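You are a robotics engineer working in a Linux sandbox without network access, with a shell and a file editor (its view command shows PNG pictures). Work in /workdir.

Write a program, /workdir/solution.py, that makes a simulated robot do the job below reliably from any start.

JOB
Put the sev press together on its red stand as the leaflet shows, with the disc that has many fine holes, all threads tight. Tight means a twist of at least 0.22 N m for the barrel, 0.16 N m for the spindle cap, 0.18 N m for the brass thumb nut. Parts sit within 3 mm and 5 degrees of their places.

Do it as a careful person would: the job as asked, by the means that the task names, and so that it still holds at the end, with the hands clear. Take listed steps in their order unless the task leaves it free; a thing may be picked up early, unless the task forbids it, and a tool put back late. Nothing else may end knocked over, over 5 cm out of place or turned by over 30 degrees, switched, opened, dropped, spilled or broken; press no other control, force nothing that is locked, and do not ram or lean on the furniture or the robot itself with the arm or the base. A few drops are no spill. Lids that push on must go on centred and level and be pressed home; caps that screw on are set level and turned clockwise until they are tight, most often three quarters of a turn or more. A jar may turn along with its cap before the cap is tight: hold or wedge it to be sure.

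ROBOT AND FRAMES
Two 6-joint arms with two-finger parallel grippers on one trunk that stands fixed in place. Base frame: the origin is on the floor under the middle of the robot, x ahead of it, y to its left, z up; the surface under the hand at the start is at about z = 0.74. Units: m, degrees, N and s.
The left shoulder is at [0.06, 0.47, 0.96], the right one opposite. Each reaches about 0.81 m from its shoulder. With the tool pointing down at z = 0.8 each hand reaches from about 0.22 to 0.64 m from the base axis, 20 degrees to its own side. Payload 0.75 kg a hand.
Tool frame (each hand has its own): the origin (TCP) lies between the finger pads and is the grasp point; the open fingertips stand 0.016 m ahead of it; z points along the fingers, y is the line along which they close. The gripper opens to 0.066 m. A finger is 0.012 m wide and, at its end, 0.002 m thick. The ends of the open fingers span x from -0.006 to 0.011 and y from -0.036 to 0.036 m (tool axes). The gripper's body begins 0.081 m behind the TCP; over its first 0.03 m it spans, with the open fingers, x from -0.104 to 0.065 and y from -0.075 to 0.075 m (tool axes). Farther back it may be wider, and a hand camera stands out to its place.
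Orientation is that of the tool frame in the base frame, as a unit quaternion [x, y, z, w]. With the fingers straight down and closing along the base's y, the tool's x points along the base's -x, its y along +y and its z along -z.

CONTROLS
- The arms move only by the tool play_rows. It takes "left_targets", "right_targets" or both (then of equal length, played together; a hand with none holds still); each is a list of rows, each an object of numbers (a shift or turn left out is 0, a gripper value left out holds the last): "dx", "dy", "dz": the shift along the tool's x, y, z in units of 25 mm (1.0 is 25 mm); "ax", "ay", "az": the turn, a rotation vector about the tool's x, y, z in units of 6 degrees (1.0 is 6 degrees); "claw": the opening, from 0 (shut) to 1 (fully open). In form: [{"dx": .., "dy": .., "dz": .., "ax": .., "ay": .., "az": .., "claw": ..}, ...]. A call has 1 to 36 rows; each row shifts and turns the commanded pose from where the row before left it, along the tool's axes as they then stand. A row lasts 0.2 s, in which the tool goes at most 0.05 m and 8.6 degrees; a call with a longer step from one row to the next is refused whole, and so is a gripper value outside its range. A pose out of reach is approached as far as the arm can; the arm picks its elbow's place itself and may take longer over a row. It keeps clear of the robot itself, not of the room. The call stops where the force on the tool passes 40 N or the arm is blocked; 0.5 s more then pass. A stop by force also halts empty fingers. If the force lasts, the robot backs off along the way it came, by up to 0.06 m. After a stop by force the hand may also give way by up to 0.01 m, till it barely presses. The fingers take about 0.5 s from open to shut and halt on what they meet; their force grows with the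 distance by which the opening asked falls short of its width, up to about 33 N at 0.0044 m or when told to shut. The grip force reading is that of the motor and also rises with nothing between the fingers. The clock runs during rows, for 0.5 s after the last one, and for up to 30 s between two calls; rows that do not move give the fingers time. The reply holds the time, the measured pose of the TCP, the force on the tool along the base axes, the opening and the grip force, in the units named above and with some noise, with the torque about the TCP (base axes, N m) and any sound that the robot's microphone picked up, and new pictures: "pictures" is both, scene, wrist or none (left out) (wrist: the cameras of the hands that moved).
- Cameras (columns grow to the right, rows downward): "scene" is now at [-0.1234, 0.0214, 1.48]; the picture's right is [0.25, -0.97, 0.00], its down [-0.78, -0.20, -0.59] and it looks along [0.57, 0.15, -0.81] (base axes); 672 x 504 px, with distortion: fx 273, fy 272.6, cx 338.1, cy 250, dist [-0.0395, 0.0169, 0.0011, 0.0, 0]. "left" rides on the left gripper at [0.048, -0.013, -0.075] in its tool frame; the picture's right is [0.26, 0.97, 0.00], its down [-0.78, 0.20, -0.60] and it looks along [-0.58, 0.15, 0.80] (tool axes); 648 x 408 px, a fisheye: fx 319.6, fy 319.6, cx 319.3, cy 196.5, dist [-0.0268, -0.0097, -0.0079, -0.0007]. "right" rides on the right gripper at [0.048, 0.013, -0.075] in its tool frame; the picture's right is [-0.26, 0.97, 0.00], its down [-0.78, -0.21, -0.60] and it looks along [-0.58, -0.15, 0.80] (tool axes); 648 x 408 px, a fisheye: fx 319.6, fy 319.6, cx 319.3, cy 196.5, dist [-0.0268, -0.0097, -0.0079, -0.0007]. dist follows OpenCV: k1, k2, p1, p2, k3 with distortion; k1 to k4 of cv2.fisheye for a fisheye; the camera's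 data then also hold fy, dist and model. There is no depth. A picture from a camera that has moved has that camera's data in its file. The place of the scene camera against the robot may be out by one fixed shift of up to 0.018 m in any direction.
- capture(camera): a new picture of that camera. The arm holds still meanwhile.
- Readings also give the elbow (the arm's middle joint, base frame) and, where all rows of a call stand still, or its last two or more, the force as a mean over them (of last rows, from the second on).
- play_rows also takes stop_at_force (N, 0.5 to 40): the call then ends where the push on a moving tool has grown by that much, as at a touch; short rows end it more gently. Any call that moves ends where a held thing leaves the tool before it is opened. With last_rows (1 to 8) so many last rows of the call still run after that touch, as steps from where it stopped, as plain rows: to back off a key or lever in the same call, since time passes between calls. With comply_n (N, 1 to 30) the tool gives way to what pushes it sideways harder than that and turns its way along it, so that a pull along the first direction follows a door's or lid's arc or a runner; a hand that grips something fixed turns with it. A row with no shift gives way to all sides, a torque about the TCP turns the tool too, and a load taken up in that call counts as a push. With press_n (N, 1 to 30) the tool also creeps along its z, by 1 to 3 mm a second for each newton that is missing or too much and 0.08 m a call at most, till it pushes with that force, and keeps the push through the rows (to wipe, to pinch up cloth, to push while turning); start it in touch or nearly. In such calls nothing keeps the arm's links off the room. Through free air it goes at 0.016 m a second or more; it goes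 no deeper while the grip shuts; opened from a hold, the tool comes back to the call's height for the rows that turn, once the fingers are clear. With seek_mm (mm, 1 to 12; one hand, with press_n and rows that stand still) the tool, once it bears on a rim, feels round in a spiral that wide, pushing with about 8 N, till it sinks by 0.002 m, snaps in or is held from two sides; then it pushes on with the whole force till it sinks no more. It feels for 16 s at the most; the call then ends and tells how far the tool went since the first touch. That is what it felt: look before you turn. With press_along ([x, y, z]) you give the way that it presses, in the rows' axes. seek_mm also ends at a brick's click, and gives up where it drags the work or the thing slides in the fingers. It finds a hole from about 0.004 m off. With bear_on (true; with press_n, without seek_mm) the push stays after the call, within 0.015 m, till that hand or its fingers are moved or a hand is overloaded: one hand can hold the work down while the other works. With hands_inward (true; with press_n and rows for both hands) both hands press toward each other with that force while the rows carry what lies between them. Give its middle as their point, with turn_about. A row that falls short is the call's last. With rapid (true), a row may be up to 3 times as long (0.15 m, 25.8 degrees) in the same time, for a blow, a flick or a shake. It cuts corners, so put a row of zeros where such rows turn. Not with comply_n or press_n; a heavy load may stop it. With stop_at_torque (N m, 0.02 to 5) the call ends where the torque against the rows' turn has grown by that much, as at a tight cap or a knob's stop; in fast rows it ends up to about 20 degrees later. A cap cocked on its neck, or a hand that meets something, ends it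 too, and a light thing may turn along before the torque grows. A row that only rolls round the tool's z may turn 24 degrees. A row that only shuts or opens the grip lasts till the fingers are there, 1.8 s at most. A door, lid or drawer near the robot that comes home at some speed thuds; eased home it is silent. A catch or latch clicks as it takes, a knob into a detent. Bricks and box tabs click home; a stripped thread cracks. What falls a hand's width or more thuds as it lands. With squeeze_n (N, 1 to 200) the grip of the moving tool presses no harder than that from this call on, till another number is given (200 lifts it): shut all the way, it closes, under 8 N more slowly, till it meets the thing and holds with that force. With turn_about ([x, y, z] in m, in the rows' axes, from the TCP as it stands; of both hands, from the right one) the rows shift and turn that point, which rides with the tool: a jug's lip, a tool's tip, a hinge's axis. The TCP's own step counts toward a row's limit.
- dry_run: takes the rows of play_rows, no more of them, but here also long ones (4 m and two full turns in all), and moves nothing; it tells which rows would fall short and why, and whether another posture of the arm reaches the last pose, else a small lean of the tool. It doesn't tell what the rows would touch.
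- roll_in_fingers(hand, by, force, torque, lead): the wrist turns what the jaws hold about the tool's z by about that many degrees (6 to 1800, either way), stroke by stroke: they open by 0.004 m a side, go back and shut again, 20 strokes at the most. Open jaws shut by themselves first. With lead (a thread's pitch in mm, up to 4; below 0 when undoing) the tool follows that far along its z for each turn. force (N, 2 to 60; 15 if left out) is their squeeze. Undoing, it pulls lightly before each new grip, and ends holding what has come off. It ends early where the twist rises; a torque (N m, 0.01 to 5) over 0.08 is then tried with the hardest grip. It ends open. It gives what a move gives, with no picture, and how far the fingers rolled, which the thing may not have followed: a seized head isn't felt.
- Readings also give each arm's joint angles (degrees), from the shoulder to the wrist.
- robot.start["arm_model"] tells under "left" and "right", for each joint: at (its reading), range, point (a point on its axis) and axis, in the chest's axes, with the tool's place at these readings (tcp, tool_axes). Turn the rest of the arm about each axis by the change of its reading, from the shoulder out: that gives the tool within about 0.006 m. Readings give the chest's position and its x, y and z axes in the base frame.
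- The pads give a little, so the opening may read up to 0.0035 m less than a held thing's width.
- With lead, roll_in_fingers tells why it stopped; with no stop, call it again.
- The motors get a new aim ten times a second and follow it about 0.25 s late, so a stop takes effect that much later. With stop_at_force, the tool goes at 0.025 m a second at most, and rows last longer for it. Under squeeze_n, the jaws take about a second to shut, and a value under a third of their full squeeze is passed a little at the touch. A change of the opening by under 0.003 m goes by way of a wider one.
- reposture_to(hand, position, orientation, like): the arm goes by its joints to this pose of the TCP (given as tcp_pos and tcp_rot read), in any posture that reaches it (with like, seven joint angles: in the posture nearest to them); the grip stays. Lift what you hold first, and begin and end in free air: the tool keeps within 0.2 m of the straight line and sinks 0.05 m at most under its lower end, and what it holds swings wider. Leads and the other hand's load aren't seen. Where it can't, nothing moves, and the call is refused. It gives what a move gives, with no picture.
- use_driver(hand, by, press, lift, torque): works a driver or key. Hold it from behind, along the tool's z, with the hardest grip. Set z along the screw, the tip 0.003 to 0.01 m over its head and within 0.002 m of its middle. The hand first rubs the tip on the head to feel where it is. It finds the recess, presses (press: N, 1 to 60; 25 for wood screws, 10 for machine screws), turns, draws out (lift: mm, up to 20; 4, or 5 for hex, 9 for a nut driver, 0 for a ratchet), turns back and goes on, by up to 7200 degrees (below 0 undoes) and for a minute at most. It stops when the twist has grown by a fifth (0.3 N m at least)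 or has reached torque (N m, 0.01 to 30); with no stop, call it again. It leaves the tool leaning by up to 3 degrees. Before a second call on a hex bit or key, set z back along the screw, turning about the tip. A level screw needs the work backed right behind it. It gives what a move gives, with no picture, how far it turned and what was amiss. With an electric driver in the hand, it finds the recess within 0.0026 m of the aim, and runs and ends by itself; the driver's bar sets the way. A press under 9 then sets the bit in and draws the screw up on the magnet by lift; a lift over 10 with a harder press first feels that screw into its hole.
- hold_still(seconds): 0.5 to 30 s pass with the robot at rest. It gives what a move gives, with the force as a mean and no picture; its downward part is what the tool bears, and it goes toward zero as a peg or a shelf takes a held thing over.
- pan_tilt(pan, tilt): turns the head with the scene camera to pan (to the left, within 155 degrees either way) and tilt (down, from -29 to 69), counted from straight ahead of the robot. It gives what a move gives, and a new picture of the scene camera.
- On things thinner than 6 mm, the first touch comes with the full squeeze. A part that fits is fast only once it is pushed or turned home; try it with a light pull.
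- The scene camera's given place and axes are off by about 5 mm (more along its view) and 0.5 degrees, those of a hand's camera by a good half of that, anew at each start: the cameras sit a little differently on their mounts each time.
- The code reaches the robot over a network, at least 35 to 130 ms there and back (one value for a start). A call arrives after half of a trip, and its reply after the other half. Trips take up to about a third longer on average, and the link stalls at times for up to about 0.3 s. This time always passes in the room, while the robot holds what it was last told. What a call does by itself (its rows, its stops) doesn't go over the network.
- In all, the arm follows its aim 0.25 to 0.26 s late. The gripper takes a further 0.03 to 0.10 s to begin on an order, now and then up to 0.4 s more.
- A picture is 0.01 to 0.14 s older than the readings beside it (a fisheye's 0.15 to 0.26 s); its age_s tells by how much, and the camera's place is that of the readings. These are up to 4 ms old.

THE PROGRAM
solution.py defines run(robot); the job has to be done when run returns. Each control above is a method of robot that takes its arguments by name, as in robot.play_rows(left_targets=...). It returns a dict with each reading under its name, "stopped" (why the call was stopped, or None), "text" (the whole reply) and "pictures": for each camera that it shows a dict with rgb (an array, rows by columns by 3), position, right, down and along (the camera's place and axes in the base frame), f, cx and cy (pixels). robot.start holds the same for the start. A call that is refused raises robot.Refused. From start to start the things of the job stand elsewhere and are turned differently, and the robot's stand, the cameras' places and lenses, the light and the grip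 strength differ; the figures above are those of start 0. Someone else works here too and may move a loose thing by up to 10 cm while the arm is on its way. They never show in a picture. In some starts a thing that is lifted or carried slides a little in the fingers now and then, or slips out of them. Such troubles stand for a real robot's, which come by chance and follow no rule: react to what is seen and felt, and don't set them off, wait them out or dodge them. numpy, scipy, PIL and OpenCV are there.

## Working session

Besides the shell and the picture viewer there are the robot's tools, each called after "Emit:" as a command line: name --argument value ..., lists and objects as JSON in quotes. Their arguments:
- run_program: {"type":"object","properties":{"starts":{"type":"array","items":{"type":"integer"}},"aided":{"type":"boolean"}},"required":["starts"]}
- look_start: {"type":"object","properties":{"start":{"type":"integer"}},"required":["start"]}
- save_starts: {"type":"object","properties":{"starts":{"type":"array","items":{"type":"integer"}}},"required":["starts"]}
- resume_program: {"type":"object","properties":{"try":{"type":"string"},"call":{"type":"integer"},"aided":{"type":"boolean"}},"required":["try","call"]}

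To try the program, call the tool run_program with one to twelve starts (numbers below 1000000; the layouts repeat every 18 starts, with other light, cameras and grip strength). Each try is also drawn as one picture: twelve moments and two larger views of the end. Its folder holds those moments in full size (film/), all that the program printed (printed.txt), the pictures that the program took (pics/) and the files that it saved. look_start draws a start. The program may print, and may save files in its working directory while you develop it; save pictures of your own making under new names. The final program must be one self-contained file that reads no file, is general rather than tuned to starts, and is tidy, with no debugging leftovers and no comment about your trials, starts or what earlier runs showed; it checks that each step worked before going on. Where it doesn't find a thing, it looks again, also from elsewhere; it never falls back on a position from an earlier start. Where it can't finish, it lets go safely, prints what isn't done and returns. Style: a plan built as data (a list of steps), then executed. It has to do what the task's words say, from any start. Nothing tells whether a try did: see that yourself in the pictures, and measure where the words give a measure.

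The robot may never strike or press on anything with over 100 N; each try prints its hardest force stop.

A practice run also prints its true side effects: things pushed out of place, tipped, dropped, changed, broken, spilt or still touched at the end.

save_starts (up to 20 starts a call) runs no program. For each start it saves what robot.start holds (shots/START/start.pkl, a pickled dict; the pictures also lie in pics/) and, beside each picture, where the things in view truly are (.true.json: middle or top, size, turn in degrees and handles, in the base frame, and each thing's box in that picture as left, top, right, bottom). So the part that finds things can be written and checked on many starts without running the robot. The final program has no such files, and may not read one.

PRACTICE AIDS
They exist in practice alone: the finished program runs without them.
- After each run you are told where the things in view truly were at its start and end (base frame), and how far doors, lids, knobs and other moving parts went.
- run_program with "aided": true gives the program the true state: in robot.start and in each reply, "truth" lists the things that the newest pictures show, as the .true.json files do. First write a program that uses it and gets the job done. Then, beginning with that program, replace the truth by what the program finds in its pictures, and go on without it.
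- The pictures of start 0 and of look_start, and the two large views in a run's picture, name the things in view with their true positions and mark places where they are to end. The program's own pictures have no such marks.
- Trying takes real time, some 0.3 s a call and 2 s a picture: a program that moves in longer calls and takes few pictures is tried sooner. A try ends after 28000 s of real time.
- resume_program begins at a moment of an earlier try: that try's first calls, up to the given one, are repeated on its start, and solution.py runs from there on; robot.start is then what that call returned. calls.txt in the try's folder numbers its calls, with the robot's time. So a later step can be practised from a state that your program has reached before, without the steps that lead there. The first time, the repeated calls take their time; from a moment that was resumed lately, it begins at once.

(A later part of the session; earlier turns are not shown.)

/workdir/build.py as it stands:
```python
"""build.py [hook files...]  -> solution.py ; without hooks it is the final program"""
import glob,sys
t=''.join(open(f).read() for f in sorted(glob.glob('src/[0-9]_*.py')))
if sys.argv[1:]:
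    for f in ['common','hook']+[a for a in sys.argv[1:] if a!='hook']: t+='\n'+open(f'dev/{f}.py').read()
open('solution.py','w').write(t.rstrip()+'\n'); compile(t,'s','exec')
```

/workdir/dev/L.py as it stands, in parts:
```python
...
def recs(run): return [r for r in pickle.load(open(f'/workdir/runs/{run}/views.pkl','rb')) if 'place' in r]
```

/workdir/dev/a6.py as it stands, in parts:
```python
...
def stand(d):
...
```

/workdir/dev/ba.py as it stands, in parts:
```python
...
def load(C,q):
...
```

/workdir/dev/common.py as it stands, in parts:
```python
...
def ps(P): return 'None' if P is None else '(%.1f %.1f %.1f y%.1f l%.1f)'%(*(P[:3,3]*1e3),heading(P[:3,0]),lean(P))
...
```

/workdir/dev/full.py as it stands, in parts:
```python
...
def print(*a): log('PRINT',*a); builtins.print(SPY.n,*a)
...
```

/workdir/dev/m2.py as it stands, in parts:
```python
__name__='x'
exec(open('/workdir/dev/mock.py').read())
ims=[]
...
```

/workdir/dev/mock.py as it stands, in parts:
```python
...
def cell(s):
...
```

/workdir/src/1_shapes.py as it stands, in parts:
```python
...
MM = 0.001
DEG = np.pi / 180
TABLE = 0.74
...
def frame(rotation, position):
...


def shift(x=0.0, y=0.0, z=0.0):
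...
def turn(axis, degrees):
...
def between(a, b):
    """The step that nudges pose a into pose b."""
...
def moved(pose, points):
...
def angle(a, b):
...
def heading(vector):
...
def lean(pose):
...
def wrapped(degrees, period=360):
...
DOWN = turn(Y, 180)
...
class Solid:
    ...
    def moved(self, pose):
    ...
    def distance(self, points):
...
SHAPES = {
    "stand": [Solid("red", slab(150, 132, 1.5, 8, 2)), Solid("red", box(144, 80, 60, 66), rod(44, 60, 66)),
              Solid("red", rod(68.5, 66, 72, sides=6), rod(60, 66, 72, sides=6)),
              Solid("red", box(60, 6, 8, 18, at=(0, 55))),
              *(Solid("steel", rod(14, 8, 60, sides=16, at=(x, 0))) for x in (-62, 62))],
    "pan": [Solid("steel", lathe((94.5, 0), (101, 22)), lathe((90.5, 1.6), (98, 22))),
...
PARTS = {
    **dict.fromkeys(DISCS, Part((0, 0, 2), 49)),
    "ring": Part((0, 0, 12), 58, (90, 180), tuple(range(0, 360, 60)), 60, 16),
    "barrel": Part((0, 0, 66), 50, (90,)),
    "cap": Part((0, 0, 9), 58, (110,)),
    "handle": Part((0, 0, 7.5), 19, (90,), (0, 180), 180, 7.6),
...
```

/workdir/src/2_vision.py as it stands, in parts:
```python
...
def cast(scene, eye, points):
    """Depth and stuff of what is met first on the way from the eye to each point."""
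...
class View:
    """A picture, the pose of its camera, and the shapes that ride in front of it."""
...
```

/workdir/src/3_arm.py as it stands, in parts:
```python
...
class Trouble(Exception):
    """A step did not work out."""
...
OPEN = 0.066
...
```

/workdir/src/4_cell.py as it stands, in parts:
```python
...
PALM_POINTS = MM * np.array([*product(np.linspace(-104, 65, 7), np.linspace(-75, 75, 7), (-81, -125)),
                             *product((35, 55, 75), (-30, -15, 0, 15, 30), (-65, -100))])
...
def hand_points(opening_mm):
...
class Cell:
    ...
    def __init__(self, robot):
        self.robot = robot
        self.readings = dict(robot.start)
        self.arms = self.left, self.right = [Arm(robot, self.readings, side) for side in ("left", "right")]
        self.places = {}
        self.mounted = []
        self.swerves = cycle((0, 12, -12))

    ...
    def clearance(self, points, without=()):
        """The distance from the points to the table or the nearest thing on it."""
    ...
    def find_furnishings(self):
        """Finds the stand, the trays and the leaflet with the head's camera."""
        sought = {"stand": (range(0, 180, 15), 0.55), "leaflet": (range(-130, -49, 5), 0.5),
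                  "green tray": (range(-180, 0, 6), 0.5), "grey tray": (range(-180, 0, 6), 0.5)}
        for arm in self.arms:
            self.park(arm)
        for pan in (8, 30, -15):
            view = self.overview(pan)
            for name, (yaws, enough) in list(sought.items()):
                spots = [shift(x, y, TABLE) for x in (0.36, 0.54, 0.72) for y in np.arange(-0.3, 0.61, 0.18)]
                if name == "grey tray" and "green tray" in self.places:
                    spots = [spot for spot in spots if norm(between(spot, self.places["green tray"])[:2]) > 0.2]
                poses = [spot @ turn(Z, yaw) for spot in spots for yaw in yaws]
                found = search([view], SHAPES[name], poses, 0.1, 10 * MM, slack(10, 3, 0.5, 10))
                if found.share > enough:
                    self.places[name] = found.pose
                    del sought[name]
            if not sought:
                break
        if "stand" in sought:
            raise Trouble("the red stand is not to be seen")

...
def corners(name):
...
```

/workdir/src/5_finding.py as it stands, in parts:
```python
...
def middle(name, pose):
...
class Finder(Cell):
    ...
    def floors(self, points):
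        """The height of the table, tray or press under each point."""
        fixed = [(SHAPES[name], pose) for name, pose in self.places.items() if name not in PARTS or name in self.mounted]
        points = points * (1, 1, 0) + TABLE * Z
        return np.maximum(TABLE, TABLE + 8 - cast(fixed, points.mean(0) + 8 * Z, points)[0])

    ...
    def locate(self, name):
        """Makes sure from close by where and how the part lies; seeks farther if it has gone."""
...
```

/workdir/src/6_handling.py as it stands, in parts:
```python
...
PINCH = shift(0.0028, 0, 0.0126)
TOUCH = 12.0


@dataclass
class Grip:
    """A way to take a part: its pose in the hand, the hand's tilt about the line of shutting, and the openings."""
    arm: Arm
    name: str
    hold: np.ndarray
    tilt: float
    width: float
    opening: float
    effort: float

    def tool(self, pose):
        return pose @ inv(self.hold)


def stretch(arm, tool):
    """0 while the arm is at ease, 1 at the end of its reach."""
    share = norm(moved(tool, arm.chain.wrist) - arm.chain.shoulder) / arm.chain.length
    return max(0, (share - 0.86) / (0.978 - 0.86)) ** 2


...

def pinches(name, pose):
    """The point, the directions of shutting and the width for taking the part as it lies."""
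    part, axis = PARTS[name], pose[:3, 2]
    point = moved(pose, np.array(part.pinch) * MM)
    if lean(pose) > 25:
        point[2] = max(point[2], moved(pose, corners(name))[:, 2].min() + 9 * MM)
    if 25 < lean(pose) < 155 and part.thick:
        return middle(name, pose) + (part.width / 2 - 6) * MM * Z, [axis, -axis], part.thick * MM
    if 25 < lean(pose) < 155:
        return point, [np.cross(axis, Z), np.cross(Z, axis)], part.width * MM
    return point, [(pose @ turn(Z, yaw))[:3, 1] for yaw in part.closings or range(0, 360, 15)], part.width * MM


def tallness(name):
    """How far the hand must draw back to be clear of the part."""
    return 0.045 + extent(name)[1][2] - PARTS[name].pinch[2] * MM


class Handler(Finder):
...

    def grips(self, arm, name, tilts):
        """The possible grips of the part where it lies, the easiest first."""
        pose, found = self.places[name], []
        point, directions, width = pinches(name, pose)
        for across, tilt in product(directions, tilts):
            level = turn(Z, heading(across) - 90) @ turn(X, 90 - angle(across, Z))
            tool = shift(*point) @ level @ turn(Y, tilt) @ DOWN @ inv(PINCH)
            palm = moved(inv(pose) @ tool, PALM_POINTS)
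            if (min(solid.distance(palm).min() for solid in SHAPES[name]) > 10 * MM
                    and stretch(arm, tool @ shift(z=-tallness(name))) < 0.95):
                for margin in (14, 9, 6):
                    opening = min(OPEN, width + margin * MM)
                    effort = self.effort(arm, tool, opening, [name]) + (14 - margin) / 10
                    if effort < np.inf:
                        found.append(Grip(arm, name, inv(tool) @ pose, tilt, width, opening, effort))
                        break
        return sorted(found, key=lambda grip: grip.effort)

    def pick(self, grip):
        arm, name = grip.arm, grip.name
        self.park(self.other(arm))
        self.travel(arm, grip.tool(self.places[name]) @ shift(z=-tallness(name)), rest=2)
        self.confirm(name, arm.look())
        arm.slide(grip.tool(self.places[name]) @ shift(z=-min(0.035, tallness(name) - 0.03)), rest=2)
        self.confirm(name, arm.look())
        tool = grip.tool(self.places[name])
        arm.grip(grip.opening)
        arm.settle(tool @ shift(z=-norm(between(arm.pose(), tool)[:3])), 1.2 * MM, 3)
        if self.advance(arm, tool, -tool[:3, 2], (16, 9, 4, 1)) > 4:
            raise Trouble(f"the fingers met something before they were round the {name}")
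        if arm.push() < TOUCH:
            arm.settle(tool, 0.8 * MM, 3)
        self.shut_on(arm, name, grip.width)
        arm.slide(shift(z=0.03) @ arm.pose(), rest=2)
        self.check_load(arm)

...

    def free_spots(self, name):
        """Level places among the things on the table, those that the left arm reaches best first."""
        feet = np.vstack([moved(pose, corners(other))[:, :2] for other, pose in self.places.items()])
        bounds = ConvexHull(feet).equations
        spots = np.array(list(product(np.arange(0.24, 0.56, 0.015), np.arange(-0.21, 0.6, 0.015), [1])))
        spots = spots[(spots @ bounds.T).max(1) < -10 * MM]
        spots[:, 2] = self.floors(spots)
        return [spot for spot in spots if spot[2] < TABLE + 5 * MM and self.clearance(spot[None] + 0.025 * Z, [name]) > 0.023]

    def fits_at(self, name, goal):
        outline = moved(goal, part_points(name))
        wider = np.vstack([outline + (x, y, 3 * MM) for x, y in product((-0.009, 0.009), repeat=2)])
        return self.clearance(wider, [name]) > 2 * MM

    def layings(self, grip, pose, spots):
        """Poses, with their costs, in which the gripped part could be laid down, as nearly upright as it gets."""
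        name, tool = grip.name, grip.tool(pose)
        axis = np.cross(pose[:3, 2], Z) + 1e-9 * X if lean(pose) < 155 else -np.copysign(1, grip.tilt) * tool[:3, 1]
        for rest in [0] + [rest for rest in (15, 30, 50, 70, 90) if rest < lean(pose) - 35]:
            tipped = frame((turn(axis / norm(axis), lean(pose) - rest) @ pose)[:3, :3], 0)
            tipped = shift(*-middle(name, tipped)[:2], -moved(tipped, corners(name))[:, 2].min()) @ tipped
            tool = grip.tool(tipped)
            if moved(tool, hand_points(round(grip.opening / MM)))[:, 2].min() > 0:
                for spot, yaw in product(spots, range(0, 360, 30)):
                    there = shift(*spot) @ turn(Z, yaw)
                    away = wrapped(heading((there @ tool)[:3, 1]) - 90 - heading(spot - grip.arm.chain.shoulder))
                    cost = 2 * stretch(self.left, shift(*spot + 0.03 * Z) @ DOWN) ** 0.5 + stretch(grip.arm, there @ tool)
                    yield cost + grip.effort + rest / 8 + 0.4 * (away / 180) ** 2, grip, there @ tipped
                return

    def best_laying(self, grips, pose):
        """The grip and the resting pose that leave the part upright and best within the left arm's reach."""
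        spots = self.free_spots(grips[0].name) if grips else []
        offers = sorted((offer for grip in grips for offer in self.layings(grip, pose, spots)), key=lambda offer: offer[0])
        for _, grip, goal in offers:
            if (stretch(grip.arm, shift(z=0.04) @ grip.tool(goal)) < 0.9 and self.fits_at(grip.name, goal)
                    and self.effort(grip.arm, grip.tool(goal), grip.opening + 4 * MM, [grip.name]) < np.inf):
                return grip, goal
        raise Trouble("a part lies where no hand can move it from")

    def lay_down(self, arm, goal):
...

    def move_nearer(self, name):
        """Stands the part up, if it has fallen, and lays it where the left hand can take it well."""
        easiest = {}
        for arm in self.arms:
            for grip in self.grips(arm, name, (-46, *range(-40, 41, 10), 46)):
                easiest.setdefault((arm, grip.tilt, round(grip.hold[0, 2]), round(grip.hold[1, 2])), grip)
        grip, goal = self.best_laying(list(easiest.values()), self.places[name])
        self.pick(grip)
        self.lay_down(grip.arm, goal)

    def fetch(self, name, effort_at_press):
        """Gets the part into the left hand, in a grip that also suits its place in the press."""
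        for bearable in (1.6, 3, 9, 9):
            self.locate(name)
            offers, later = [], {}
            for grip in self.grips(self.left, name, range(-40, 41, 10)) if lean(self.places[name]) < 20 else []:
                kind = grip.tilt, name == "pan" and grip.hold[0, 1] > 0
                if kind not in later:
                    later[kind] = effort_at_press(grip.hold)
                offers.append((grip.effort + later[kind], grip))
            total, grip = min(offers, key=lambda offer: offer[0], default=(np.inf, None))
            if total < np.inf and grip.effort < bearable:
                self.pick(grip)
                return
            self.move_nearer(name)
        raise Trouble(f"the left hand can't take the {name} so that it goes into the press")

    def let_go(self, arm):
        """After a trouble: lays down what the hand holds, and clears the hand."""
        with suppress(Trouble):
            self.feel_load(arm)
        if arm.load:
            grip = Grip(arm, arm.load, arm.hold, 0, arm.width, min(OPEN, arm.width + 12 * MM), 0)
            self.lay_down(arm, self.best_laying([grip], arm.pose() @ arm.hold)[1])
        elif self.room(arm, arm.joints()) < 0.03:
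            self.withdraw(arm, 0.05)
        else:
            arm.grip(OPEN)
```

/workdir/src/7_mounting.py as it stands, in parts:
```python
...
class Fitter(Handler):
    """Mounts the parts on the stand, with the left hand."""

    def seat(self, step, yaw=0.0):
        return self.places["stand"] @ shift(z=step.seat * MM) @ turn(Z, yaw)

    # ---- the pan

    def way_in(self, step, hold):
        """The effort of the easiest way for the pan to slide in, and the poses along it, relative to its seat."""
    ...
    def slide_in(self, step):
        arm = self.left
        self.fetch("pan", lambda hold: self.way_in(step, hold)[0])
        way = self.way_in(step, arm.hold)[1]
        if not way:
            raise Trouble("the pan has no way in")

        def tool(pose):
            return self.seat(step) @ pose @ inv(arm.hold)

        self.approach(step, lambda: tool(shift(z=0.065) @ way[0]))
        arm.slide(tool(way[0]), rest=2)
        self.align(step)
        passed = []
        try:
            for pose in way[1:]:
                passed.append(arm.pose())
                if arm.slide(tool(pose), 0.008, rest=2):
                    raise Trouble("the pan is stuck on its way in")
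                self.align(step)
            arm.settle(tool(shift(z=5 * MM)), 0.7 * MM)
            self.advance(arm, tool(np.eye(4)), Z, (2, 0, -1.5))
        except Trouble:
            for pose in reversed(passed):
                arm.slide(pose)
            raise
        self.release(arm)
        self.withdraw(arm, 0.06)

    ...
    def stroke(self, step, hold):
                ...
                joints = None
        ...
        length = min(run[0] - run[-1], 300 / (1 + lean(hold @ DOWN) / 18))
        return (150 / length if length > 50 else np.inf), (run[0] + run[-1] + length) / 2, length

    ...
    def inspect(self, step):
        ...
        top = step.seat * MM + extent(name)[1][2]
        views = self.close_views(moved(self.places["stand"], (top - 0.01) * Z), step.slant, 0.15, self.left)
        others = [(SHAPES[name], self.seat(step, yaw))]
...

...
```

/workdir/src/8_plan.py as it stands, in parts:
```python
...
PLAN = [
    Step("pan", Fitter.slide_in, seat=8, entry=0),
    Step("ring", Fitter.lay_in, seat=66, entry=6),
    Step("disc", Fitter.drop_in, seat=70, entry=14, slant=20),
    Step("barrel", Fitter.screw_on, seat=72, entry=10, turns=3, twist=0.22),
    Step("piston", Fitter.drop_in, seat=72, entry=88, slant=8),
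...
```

View /tmp/lay.png

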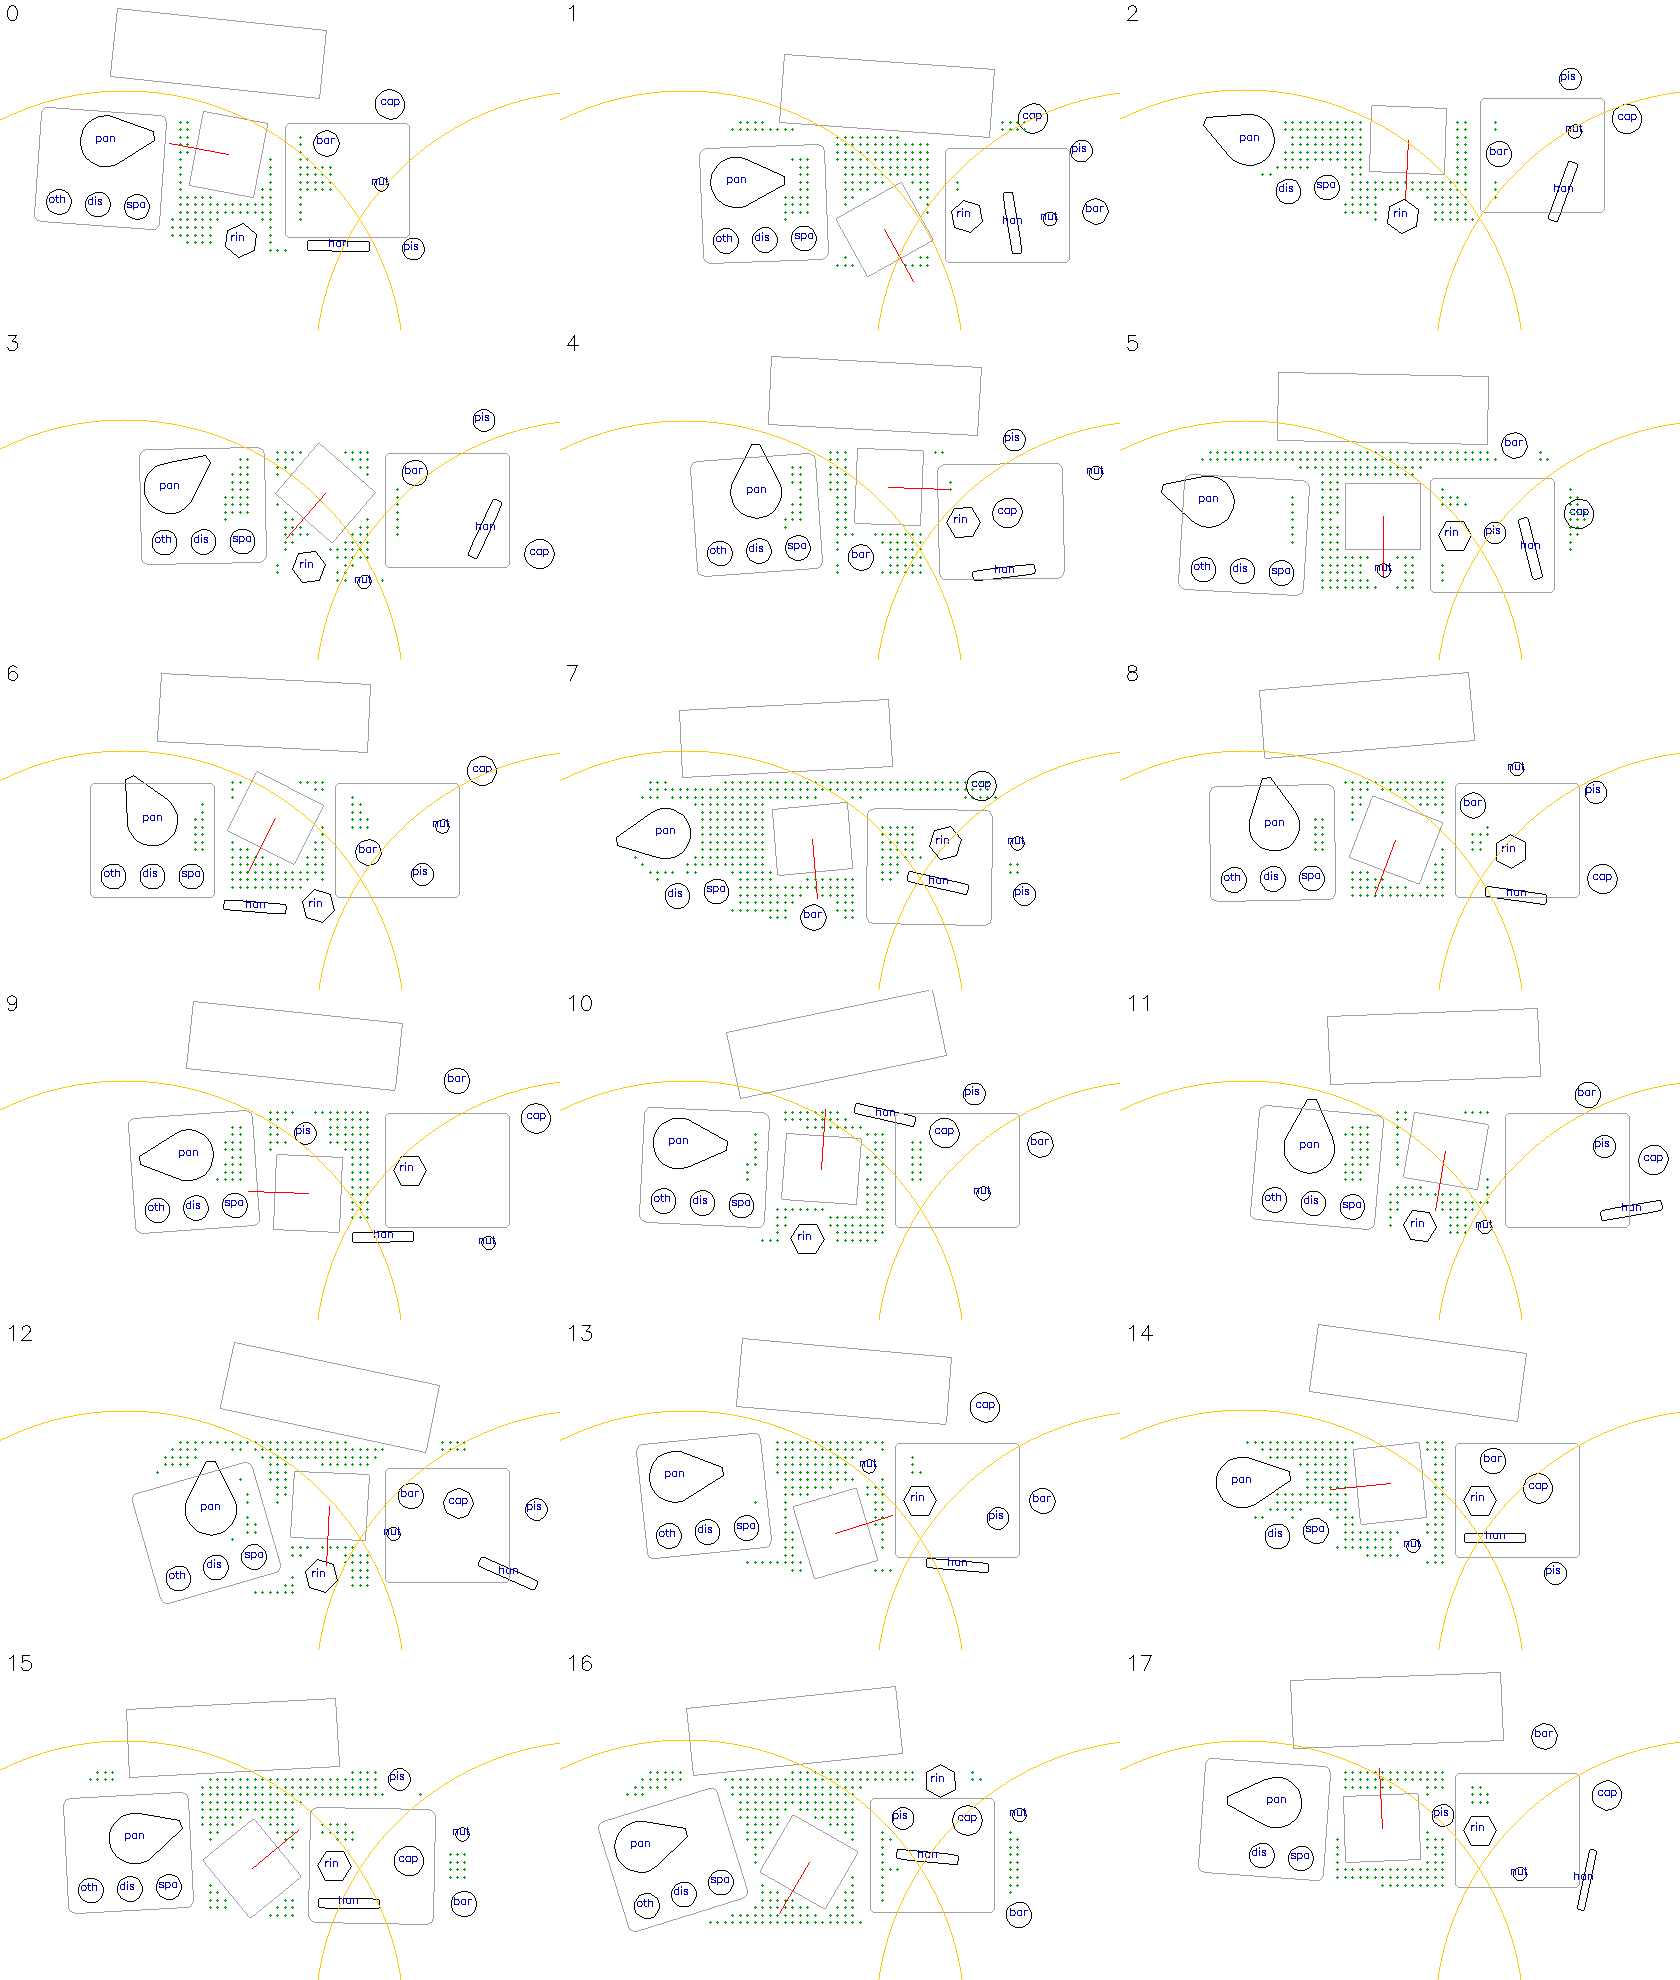

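```bash
cd /workdir && export OPENBLAS_NUM_THREADS=1 && python3 - <<'E'
import re
def sub(f,a,b,n=1):
    t=open(f).read(); assert a in t,(f,a); open(f,'w').write(t.replace(a,b) if n==0 else t.replace(a,b,n))
sub('src/5_finding.py','''        return np.maximum(TABLE, TABLE + 8 - cast(fixed, points.mean(0) + 8 * Z, points)[0])''',
'''        eye = points.mean(0) + 8 * Z
        return TABLE + 8 * np.maximum(0, 1 - cast(fixed, eye, points)[0] / norm(points - eye, axis=1))''')
f='src/6_handling.py'
sub(f,'''    hold: np.ndarray
    tilt: float
''','''    hold: np.ndarray
    kind: tuple
''')
sub(f,"its pose in the hand, the hand's tilt about the line of shutting, and the openings.","its pose in the hand, the kind of that hold, and the openings.")
sub(f,'''def tallness(name):''','''def holds(name, pose, tilts, cants=(0,)):
    """The kind and the hold of each way to take the part as it lies.

    The hand tilts about the line of shutting and cants across it. Holds of one kind serve alike at the press.
    """
    point, directions, _ = pinches(name, pose)
    for (index, across), tilt, cant in product(enumerate(directions), tilts, cants):
        level = turn(Z, heading(across) - 90) @ turn(X, 90 - angle(across, Z) + cant)
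        tool = shift(*point) @ level @ turn(Y, tilt) @ DOWN @ inv(PINCH)
        yield (tilt, index * (PARTS[name].alike == 360)), inv(tool) @ pose


def tallness(name):''')
t=open(f).read()
a=t.index('    def grips(self'); b=t.index('    def pick(self')
t=t[:a]+'''    def grips(self, arm, name, tilts, cants=(0,)):
        """The possible grips of the part where it lies, the easiest first."""
        pose, found = self.places[name], []
        width = pinches(name, pose)[2]
        for kind, hold in holds(name, pose, tilts, cants):
            tool, palm = pose @ inv(hold), moved(inv(hold), PALM_POINTS)
            if (min(solid.distance(palm).min() for solid in SHAPES[name]) > 10 * MM
                    and stretch(arm, tool @ shift(z=-tallness(name))) < 0.95):
                for margin in (14, 9, 6):
                    opening = min(OPEN, width + margin * MM)
                    effort = self.effort(arm, tool, opening, [name]) + (14 - margin) / 10
                    if effort < np.inf:
                        found.append(Grip(arm, name, hold, kind, width, opening, effort))
                        break
        return sorted(found, key=lambda grip: grip.effort)

'''+t[b:]
a=t.index('    def move_nearer(self'); b=t.index('    def let_go(self')
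t=t[:a]+'''    def move_nearer(self, name):
        """Stands the part up, if it has fallen, and lays it where the working hand can take it well."""
        easiest = {}
        for cants in ((0,), (-15, 15)):
            for arm in self.arms if not easiest else []:
                for grip in self.grips(arm, name, (-46, *TILTS, 46), cants):
                    easiest.setdefault((arm, grip.kind, round(grip.hold[0, 2]), round(grip.hold[1, 2])), grip)
        grip, goal = self.best_laying(list(easiest.values()), self.places[name])
        self.pick(grip)
        self.lay_down(grip.arm, goal)

    def fetch(self, name, effort_at_press):
        """Gets the part into a hand that reaches the press with it, in a grip that suits its place there."""
        kinds = dict(holds(name, np.eye(4), TILTS))
        for self.worker in self.arms:
            later = {kind: effort_at_press(hold) for kind, hold in kinds.items()}
            if min(later.values()) < np.inf:
                break
        else:
            raise Trouble(f"no hand gets the {name} to its place")
        for bearable in (1.6, 3.5, 9, 9):
            self.locate(name)
            grips = self.grips(self.worker, name, TILTS) if lean(self.places[name]) < 20 else []
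            grip = min(grips, key=lambda one: one.effort + later[one.kind], default=None)
            if grip and grip.effort + later[grip.kind] < min(later.values()) + bearable:
                self.pick(grip)
                return self.worker
            self.move_nearer(name)
        raise Trouble(f"the {name} can't be taken so that it goes into the press")

'''+t[b:]
t=t.replace('TOUCH = 12.0\n','TOUCH = 12.0\nTILTS = range(-40, 41, 10)\n').replace('np.copysign(1, grip.tilt)','np.copysign(1, grip.kind[0])')
t=t.replace('Grip(arm, arm.load, arm.hold, 0,','Grip(arm, arm.load, arm.hold, (0, 0),')
t=t.replace('''                    cost = 2 * stretch(self.left, shift(*spot + 0.03 * Z) @ DOWN) ** 0.5 + stretch(grip.arm, there @ tool)
''','''                    cost = 2 * stretch(self.worker, shift(*(there @ tool)[:3, 3]) @ DOWN) ** 0.5 + stretch(grip.arm, there @ tool)
''').replace("best within the left arm's reach","best within the working arm's reach").replace("on the table, those that the left arm reaches best first.","on the table.")
open(f,'w').write(t)
sub('src/4_cell.py','        self.places = {}\n','        self.worker = self.left\n        self.places = {}\n')
f='src/7_mounting.py'
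sub(f,'''        arm = self.left
        self.fetch("pan",''','''        arm = self.fetch("pan",''')
sub(f,'''        arm = self.left
        self.fetch(step.part,''','''        arm = self.fetch(step.part,''')
sub(f,'self.left','self.worker',0)
sub(f,'0.15, self.worker)','0.15, self.left)')
sub(f,'(150 / length','(450 / length')
sub(f,'on the stand, with the left hand.','on the stand.')
sub('dev/mock.py','g.tilt','g.kind[0]'); sub('dev/mock.py','c.left','c.worker',0); sub('dev/full.py','g.tilt','g.kind')
E
(python3 dev/mock.py 0 1 2 3 4 5 6 7 8 > /tmp/m1 2>&1 &  python3 dev/mock.py 9 10 11 12 13 14 15 16 17 > /tmp/m2 2>&1; wait); cat /tmp/m1 /tmp/m2
```

```text
0 19s  | pan L0/.1 =1.3 w0,0 | ring L0/.0 =.0 | disc L0/.0 =.7 | barrel L-10/.6 =2.3 193 | piston L-20/.4 =.2 | cap R-30/.9 >(.42,.07,l0) L0/.1 =1.5 300 | handle L-10/2.1 >(.48,.46,l0) L0/.0 =.0 | nut L-30/.5 >(.54,.43,l0) L0/.0 =1.5 300
1 27s  | pan L0/.0 =1.0 w0,0 | ring L-20/.9 =.2 | disc L0/.0 =.7 | barrel R-40/1.0 >(.44,.12,l0) L0/.0 =1.5 300 | piston R0/.0 >(.27,-.02,l0) L0/.0 =.0 | cap R-20/.2 >(.45,-.00,l0) L-10/.7 =2.3 193 | handle R20/.2 >(.45,.01,l0) R20/.7 >(.45,.01,l0) R20/.7 >(.45,.01,l0) R20/.7 >(.45,.01,l0) FAIL the handle can't be taken so that it goes into the press | nut R10/.0 >(.27,-.02,l0) L0/.0 =1.5 300
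2 14s noleaf | pan L0/.2 =1.5 w0,0 | ring L-10/.1 =.1 | disc L0/.0 =1.2 | barrel R-30/.4 >(.39,.07,l0) L-10/.0 =2.7 165 | piston R-30/.6 >(.39,.07,l0) L-10/.1 =.3 | cap R-30/.5 >(.39,.07,l0) L-20/.2 =3.2 142 | handle R-30/.6 >(.39,.07,l0) L20/.5 =.6 | nut R-30/.5 >(.41,.09,l0) L-20/.2 =4.3 105
3 19s noleaf | pan L0/.3 =1.5 w0,0 | ring L-10/.1 =.2 | disc L10/.0 =1.3 | barrel R-20/.2 >(.30,.04,l0) L-20/.2 =3.2 142 | piston R-20/.2 >(.30,.04,l0) L-20/.2 =.2 | cap R-10/.1 >(.30,.04,l0) L-20/.2 =3.3 135 | handle R-10/.1 >(.30,.04,l0) L-20/.5 =.4 | nut L-30/.5 =4.3 105
4 18s  | pan L0/.0 >(.33,.03,l0) R-20/.2 =2.3 w35,0 | ring L-30/1.0 =.5 | disc L10/.0 =1.5 | barrel L-20/.2 =3.8 120 | piston R-20/.2 >(.32,.06,l0) L-20/.2 =.3 | cap R-10/.1 >(.32,.03,l0) L-20/.2 =4.3 105 | handle L-40/1.1 =.9 | nut R-10/.1 >(.32,.03,l0) L-30/.5 =5.0 90
5 19s  | pan L0/.2 =1.6 w0,0 | ring L0/.1 =.0 | disc L0/.0 =.7 | barrel R-30/.6 >(.36,.06,l0) L0/.0 =1.5 300 | piston L-20/.2 =.2 | cap R-20/.3 >(.38,.06,l0) L0/.0 =1.5 300 | handle R-20/.4 >(.36,.04,l0) L0/.0 =.0 | nut L0/.1 =1.5 300
6 22s  | pan L0/.3 =.9 w0,0 | ring L0/.0 =.0 | disc L0/.0 =.7 | barrel L-10/.6 =2.3 193 | piston L-30/.9 =.4 | cap R-20/.2 >(.32,.09,l0) L0/.0 =1.5 300 | handle L-10/.1 =.1 | nut R-20/.2 >(.35,.07,l0) L0/.0 =1.5 300
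7 18s  | pan FAIL no hand gets the pan to its place | ring L-20/.8 =.2 | disc L0/.0 =.7 | barrel L0/.0 =1.5 300 | piston R-20/.3 >(.38,.06,l0) L0/.0 =.0 | cap R-20/.2 >(.36,.07,l0) L0/.0 =1.5 300 | handle L-10/.4 =.1 | nut R-20/.3 >(.36,.04,l0) L0/.0 =1.5 300
8 29s  | pan L0/.0 =1.2 w0,0 | ring L-20/.7 =.2 | disc L0/.0 =.7 | barrel L-30/.5 >(.51,.39,l0) L0/.0 =1.5 300 | piston R-20/.2 >(.33,.09,l0) L0/.0 =.0 | cap R-20/.3 >(.33,.07,l0) L0/.0 =1.5 300 | handle L-20/.4 =.2 | nut R-30/.6 >(.35,.07,l0) L0/.0 =1.5 300
9 21s  | pan L0/.1 =2.0 w0,0 | ring L-40/1.3 >(.44,.37,l0) L0/.0 =.0 | disc L0/.0 =.7 | barrel R-20/.4 >(.36,-.00,l0) L0/.4 =1.5 300 | piston L-10/.2 =.0 | cap R-20/.2 >(.36,-.00,l0) L0/.3 =1.5 300 | handle L-10/.1 =.1 | nut R-10/.1 >(.32,.01,l0) L0/.0 =1.5 300
10 21s  | pan L0/.1 =2.2 w0,85 | ring L0/.0 =.0 | disc L0/.0 =.7 | barrel R-20/.2 >(.35,.09,l0) L0/.0 =1.5 300 | piston R-30/.5 >(.35,.09,l0) L0/.0 =.0 | cap R-30/.4 >(.35,.09,l0) L0/.0 =1.5 300 | handle FAIL a part lies where no hand can move it from | nut R-20/.2 >(.35,.07,l0) L0/.0 =1.5 300
11 15s  | pan L0/.0 =1.7 w0,0 | ring L-10/.1 =.2 | disc L10/.0 =1.4 | barrel R-20/.2 >(.33,.04,l0) L-20/.2 =3.3 135 | piston R-10/.1 >(.33,.04,l0) L-20/.2 =.3 | cap R-10/.1 >(.33,.04,l0) L-20/.2 =3.8 120 | handle R-10/.2 >(.33,.04,l0) L20/.2 =.8 | nut L-30/.5 =4.3 105
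12 20s  | pan L0/.0 =1.7 w0,0 | ring L-10/.1 =.1 | disc L0/.0 =1.0 | barrel R-10/.0 >(.27,.03,l0) L0/.0 =1.5 300 | piston R0/.0 >(.27,-.00,l0) L-10/.1 =.2 | cap R0/.0 >(.27,-.00,l0) L0/.0 =1.5 300 | handle R0/.0 >(.27,-.00,l0) L-10/.1 =.6 | nut L-20/.7 =3.8 120
13 26s  | pan L-10/.2 =2.0 w-35,0 | ring L-20/.3 =.2 | disc L0/.0 =.7 | barrel R-20/.2 >(.42,-.00,l0) L-10/.4 =2.3 193 | piston L-40/1.5 >(.41,.40,l0) L0/.0 =.0 | cap R-30/.7 >(.42,.01,l0) L-10/.2 =2.3 193 | handle L20/2.6 >(.47,.43,l0) L0/.0 =.0 | nut L40/.9 >(.52,.48,l90) L10/.1 >(.52,.48,l30) L0/.0 =1.5 300
14 16s  | pan L0/.1 =1.0 w0,0 | ring L-20/.3 =.2 | disc L0/.0 =.7 | barrel L-40/.9 >(.36,.27,l0) L0/.0 =1.5 300 | piston L-30/.7 =.4 | cap R40/.8 >(.39,.09,l0) L0/.0 =1.5 300 | handle L-10/.3 =.1 | nut L0/.0 =1.5 300
15 30s  | pan L-10/.1 =1.3 w0,0 | ring L0/.0 =.0 | disc L0/.0 =.7 | barrel R-20/.2 >(.35,.06,l0) L0/.0 =1.5 300 | piston R-20/.4 >(.35,.04,l0) L0/.0 =.0 | cap R-20/.2 >(.36,.04,l0) L0/.0 =1.5 300 | handle L0/.0 =.0 | nut R-10/.0 >(.35,.03,l0) L0/.0 =1.5 300
16 34s  | pan L0/.1 =.9 w0,0 | ring R30/1.0 >(.26,.13,l0) L0/.0 =.0 | disc L0/.0 =.7 | barrel R-30/.6 >(.26,.13,l0) L0/.0 =1.5 300 | piston L-10/.3 =.1 | cap R-30/.6 >(.35,.07,l0) L0/.0 =1.5 300 | handle L-10/.4 =.1 | nut R-20/.2 >(.36,.04,l0) L0/.0 =1.5 300
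17 24s  | pan L0/.1 =2.0 w0,85 | ring L-20/.3 =.2 | disc L0/.0 =.7 | barrel R-30/.7 >(.33,.09,l0) L0/.0 =1.5 300 | piston L-10/.1 =.0 | cap R-20/.2 >(.33,.09,l0) L0/.0 =1.5 300 | handle R0/.9 >(.33,.07,l50) L0/.1 =.0 | nut R-20/.3 >(.35,.07,l0) L0/.0 =1.5 300
```

```bash
cd /workdir && export OPENBLAS_NUM_THREADS=1 && cat > dev/m2.py <<'E'
__name__='x'
exec(open('/workdir/dev/mock.py').read())
c=cell(10); name='handle'
for built in (0,1):
  if built:
    for st in PLAN[:6]: c.places[st.part]=c.seat(st); c.mounted.append(st.part)
  for arm in c.arms:
    for cant in (15,25,35):
        g=c.grips(arm,name,(-46,*range(-40,41,10),46),(-cant,cant))
        print(built,arm.side,cant,len(g),[(x.kind[0],round(float(x.effort),1),round(x.opening,3)) for x in g[:8]])
print(ps(c.places['handle']))
for f in glob.glob('shots/10/pics/*scene.true.json'):
    t=json.load(open(f)); print([x for x in (t if isinstance(t,list) else t['things']) if 'handle' in x['name']])
E
python3 dev/m2.py
```

```text
0 left 15 7 [(-10, 0.7, 0.033), (10, 0.7, 0.033), (-20, 0.9, 0.033), (0, 1.0, 0.033), (0, 1.0, 0.033), (-30, 1.1, 0.033), (-46, 1.4, 0.033)]
0 left 25 3 [(0, 0.7, 0.033), (-10, 1.2, 0.033), (10, 1.4, 0.033)]
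0 left 35 2 [(10, 1.8, 0.033), (-20, 2.9, 0.033)]
0 right 15 0 []
0 right 25 0 []
0 right 35 0 []
1 left 15 4 [(-20, 0.9, 0.033), (0, 1.0, 0.033), (-30, 1.1, 0.033), (-46, 2.2, 0.033)]
1 left 25 2 [(0, 0.7, 0.033), (10, 1.0, 0.033)]
1 left 35 1 [(10, 1.8, 0.033)]
1 right 15 0 []
1 right 25 0 []
1 right 35 0 []
(550.0 70.0 748.0 y-103.0 l0.0)
[{'name': 'cross handle', 'centre': [0.55, 0.07, 0.755], 'size': [0.124, 0.02, 0.014], 'yaw': -103.0, 'tilt': 9, 'foot_top_z': [0.74, 0.77], 'box': [369, 240, 402, 255]}]
```

```bash
cd /workdir && export OPENBLAS_NUM_THREADS=1 && cat > dev/ed.py <<'E'
def sub(f,a,b,n=1):
    t=open(f).read(); assert a in t,(f,a); open(f,'w').write(t.replace(a,b) if n==0 else t.replace(a,b,n))
def cut(f,a,b,new):
    t=open(f).read(); i=t.index(a); j=t.index(b,i+1) if b else len(t); open(f,'w').write(t[:i]+new+t[j:])
E
python3 - <<'E'
exec(open('dev/ed.py').read())
f='src/6_handling.py'
cut(f,'def stretch(','def pinches(','''def stretch(arm, tools):
    """For one pose of the tool or many: 0 while the arm is at ease, 1 at the end of its reach."""
    share = norm((tools @ np.r_[arm.chain.wrist, 1])[..., :3] - arm.chain.shoulder, axis=-1) / arm.chain.length
    return np.maximum(0, (share - 0.86) / (0.978 - 0.86)) ** 2


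''')
cut(f,'    def free_spots(','    def fits_at(','''    def before_stand(self, points):
        """How far the points are from the place that the pan needs on its way in."""
        return norm((points - moved(self.places["stand"], -0.13 * Y))[..., :2], axis=-1)

    def free_spots(self, name):
        """Level places among the things on the table."""
        feet = np.vstack([moved(pose, corners(other))[:, :2] for other, pose in self.places.items()])
        spots = np.array(list(product(np.arange(0.24, 0.56, 0.015), np.arange(-0.21, 0.6, 0.015), [1])))
        spots = spots[(spots @ ConvexHull(feet).equations.T).max(1) < -10 * MM]
        if "pan" not in (name, *self.mounted):
            spots = spots[self.before_stand(spots) > 0.12]
        spots[:, 2] = self.floors(spots)
        return [spot for spot in spots if spot[2] < TABLE + 5 * MM and self.clearance(spot[None] + 0.025 * Z, [name]) > 0.023]

''')
cut(f,'    def layings(','    def best_laying(','''    def layings(self, grip, pose, spots):
        """Poses, with their costs, in which the gripped part could be laid down, as nearly upright as it gets."""
        name, tool = grip.name, grip.tool(pose)
        kinds, next_holds = zip(*holds(name, np.eye(4), TILTS))
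        next_tools, next_tilts = inv(np.array(next_holds)), np.abs(kinds)[:, 0]
        axis = np.cross(pose[:3, 2], Z) + 1e-9 * X if lean(pose) < 155 else -np.copysign(1, grip.kind[0]) * tool[:3, 1]
        for rest in [0] + [rest for rest in (15, 30, 50, 70, 90) if rest < lean(pose) - 35]:
            tipped = frame((turn(axis / norm(axis), lean(pose) - rest) @ pose)[:3, :3], 0)
            tipped = shift(*-middle(name, tipped)[:2], -moved(tipped, corners(name))[:, 2].min()) @ tipped
            drop = max(0, MM - moved(grip.tool(tipped), hand_points(round(grip.opening / MM) + 4))[:, 2].min())
            if drop < 4 * MM:
                for spot, yaw in product(spots, range(0, 360, 30)):
                    goal = shift(*spot + drop * Z) @ turn(Z, yaw) @ tipped
                    tool = grip.tool(goal)
                    away = wrapped(heading(tool[:3, 1]) - 90 - heading(spot - grip.arm.chain.shoulder))
                    cost = np.min(stretch(self.worker, goal @ next_tools) + next_tilts / 12) + stretch(grip.arm, tool)
                    yield cost + grip.effort + rest / 8 + drop / (4 * MM) + 0.4 * (away / 180) ** 2, grip, goal
                return

''')
f='src/7_mounting.py'
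sub(f,'''        arm = self.fetch("pan",''','''        for name in ("barrel", "piston", "cap"):
            if name in self.places and self.before_stand(self.places[name][:3, 3]) < 0.09:
                self.locate(name)
                self.move_nearer(name)
        arm = self.fetch("pan",''')
E
(python3 dev/mock.py 1 4 7 > /tmp/m1 2>&1 &  python3 dev/mock.py 10 13 17 > /tmp/m2 2>&1; wait); cat /tmp/m1 /tmp/m2; ls runs shots
```

```text
1 32s  | pan L0/.0 =1.0 w0,0 | ring L-20/.9 =.2 | disc L0/.0 =.7 | barrel R-40/1.0 >(.45,.10,l0) L0/.1 =1.5 300 | piston R0/.0 >(.27,-.02,l0) L0/.0 =.0 | cap R-20/.2 >(.45,-.00,l0) L-10/.7 =2.3 193 | handle R30/.5 >(.47,.04,l0) L-10/.6 =.0 | nut R0/.0 >(.27,-.02,l0) L0/.0 =1.5 300
4 22s  | pan L-10/.1 >(.30,.03,l0) R20/.3 =2.4 w35,0 | ring L-30/1.0 =.5 | disc L10/.0 =1.5 | barrel L-20/.2 =3.8 120 | piston R-20/.2 >(.32,.06,l0) L-20/.2 =.3 | cap R-10/.1 >(.32,.01,l0) L-20/.2 =4.3 105 | handle L-40/1.1 =.9 | nut R-10/.1 >(.32,.01,l0) L-30/.5 =5.0 90
7 21s  | pan FAIL no hand gets the pan to its place | ring L-20/.8 =.2 | disc L0/.0 =.7 | barrel L0/.0 =1.5 300 | piston R-20/.3 >(.38,.06,l0) L0/.0 =.0 | cap R-20/.2 >(.39,.04,l0) L0/.1 =1.5 300 | handle L-10/.4 =.1 | nut R0/.0 >(.30,-.03,l0) L0/.3 =1.5 300
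10 29s  | pan L0/.1 =2.2 w0,85 | ring L0/.0 =.0 | disc L0/.0 =.7 | barrel R-20/.2 >(.35,.09,l0) L0/.0 =1.5 300 | piston R-30/.5 >(.35,.09,l0) L0/.0 =.0 | cap R-30/.4 >(.35,.09,l0) L0/.0 =1.5 300 | handle L0/1.0 >(.47,.37,l0) L0/.0 =.0 | nut R-20/.2 >(.35,.07,l0) L0/.0 =1.5 300
13 33s  | pan L-10/.2 =2.0 w-35,0 | ring L-20/.3 =.2 | disc L0/.0 =.7 | barrel R-20/.2 >(.42,-.00,l0) L-10/.4 =2.3 193 | piston R-20/.2 >(.42,.01,l0) L-10/.2 =.1 | cap R-30/.7 >(.42,.01,l0) L-10/.2 =2.3 193 | handle L20/2.6 >(.47,.43,l0) L0/.0 =.0 | nut L40/.9 >(.37,.44,l90) L40/1.6 >(.53,.48,l0) L0/.0 =1.5 300
17 31s  | pan L0/.1 =2.0 w0,85 | ring L-20/.3 =.2 | disc L0/.0 =.7 | barrel R-30/.7 >(.33,.09,l0) L0/.0 =1.5 300 | piston L-10/.1 =.0 | cap R-20/.2 >(.33,.09,l0) L0/.0 =1.5 300 | handle R0/.9 >(.39,-.11,l50) R20/.6 >(.35,.10,l0) L0/.0 =.0 | nut R-20/.3 >(.35,.07,l0) L0/.0 =1.5 300
runs:
002_start1
003_start4
004_start7
005_start10
005_start5
005_start7
006_start16
006_start5
006_start7
007_start5
008_start5
009_start5
010_start0
010_start16
010_start5
010_start7
011_start18
011_start19
011_start22
011_start26
011_start27
011_start28
011_start29
011_start31

shots:
0
1
10
11
12
13
14
15
16
17
2
3
4
5
6
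7
8
9
```

```bash
cd /workdir && export OPENBLAS_NUM_THREADS=1 && cat > dev/m3.py <<'E'
__name__='x'
exec(open('/workdir/dev/mock.py').read())
_s=search; SH=[]
def search(*a,**k): r=_s(*a,**k); SH.append(r); return r
for s in map(int,sys.argv[1:]):
    c=cell(s); true=dict(c.places); c.places={}; c.park=lambda a:None
    sh=c.robot.start['pictures']['scene']; tag='start'
    for run in glob.glob(f'runs/011_start{s+18}'):
        r=[r for r in recs(run[5:]) if r.get('side')=='scene'][0]; sh=dict(r['shot'],rgb=cv2.imdecode(r['shot']['rgb'],1)); tag='parked'
    v=View(sh); n=[0]
    def ov(pan):
        n[0]+=1
        if n[0]>1: raise Trouble('x')
        return v
    c.overview=ov; SH.clear(); t0=time.process_time()
    try: c.find_furnishings()
    except Trouble: pass
    print(s,tag,'%.0fs'%(time.process_time()-t0),' '.join('%s %.2f %s'%(k[:5],r.share,'-' if k not in true else '%.0f/%.0f'%(norm(between(true[k],r.pose)[:2])*1e3,between(true[k],r.pose)[5]/DEG)) for k,r in zip(('stand','leaflet','green tray','grey tray'),SH)))
E
(python3 dev/m3.py 0 1 2 3 4 5 6 7 8 > /tmp/m1 2>&1 &  python3 dev/m3.py 9 10 11 12 13 14 15 16 17 > /tmp/m2 2>&1; wait); cat /tmp/m1 /tmp/m2
```

```text
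0 parked 6s stand 0.88 16/0 leafl 0.87 15/-0 green 0.92 19/0 grey  0.66 11/0
1 parked 5s stand 0.79 17/180 leafl 0.81 18/-0 green 0.87 15/-0 grey  0.73 18/0
2 start 5s stand 0.76 14/180 leafl 0.57 - green 0.81 - grey  0.73 15/-0
3 start 5s stand 0.80 3/180 leafl 0.79 - green 0.89 5/-0 grey  0.74 9/-0
4 parked 5s stand 0.80 20/-0 leafl 0.80 17/-0 green 0.84 20/-0 grey  0.84 19/0
5 start 5s stand 0.76 25/179 leafl 0.81 22/0 green 0.77 20/-1 grey  0.80 21/0
6 start 4s stand 0.79 10/-179 leafl 0.78 7/-0 green 0.92 16/-0 grey  0.74 4/-0
7 start 5s stand 0.76 10/-180 leafl 0.83 8/-1 green 0.92 - grey  0.73 9/0
8 parked 5s stand 0.81 14/-180 leafl 0.89 11/1 green 0.94 17/1 grey  0.72 14/1
9 parked 5s stand 0.89 18/1 leafl 0.78 25/1 green 0.97 16/1 grey  0.94 23/1
10 parked 5s stand 0.82 8/-1 leafl 0.93 4/-1 green 0.84 7/-0 grey  0.64 11/-1
11 parked 5s stand 0.79 6/-179 leafl 0.93 9/0 green 0.92 4/-0 grey  0.81 8/-0
12 start 5s stand 0.79 24/180 leafl 0.78 21/-1 green 0.83 19/-1 grey  0.72 27/-0
13 parked 5s stand 0.85 17/-0 leafl 0.76 11/0 green 0.84 18/-0 grey  0.70 16/4
14 start 5s stand 0.83 13/179 leafl 0.52 323/9 green 0.94 - grey  0.69 19/-1
15 start 5s stand 0.87 6/0 leafl 0.76 12/-0 green 0.96 8/-1 grey  0.67 6/1
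16 start 5s stand 0.86 17/-179 leafl 0.76 15/-1 green 0.92 15/1 grey  0.85 18/0
17 start 5s stand 0.79 16/-1 leafl 0.72 28/-0 green 0.95 21/-1 grey  0.71 23/-0
```

```bash
cd /workdir && sed -i 's/"leaflet": (range(-130, -49, 5), 0.5)/"leaflet": (range(-130, -49, 5), 0.6)/' src/4_cell.py && grep -n '"leaflet": (range' src/4_cell.py && sed -i 's/c\.left\./c.worker./g' dev/full.py && python3 build.py full && wc -l solution.py
```

```text
117:        sought = {"stand": (range(0, 180, 15), 0.55), "leaflet": (range(-130, -49, 5), 0.6),
1782 solution.py
```

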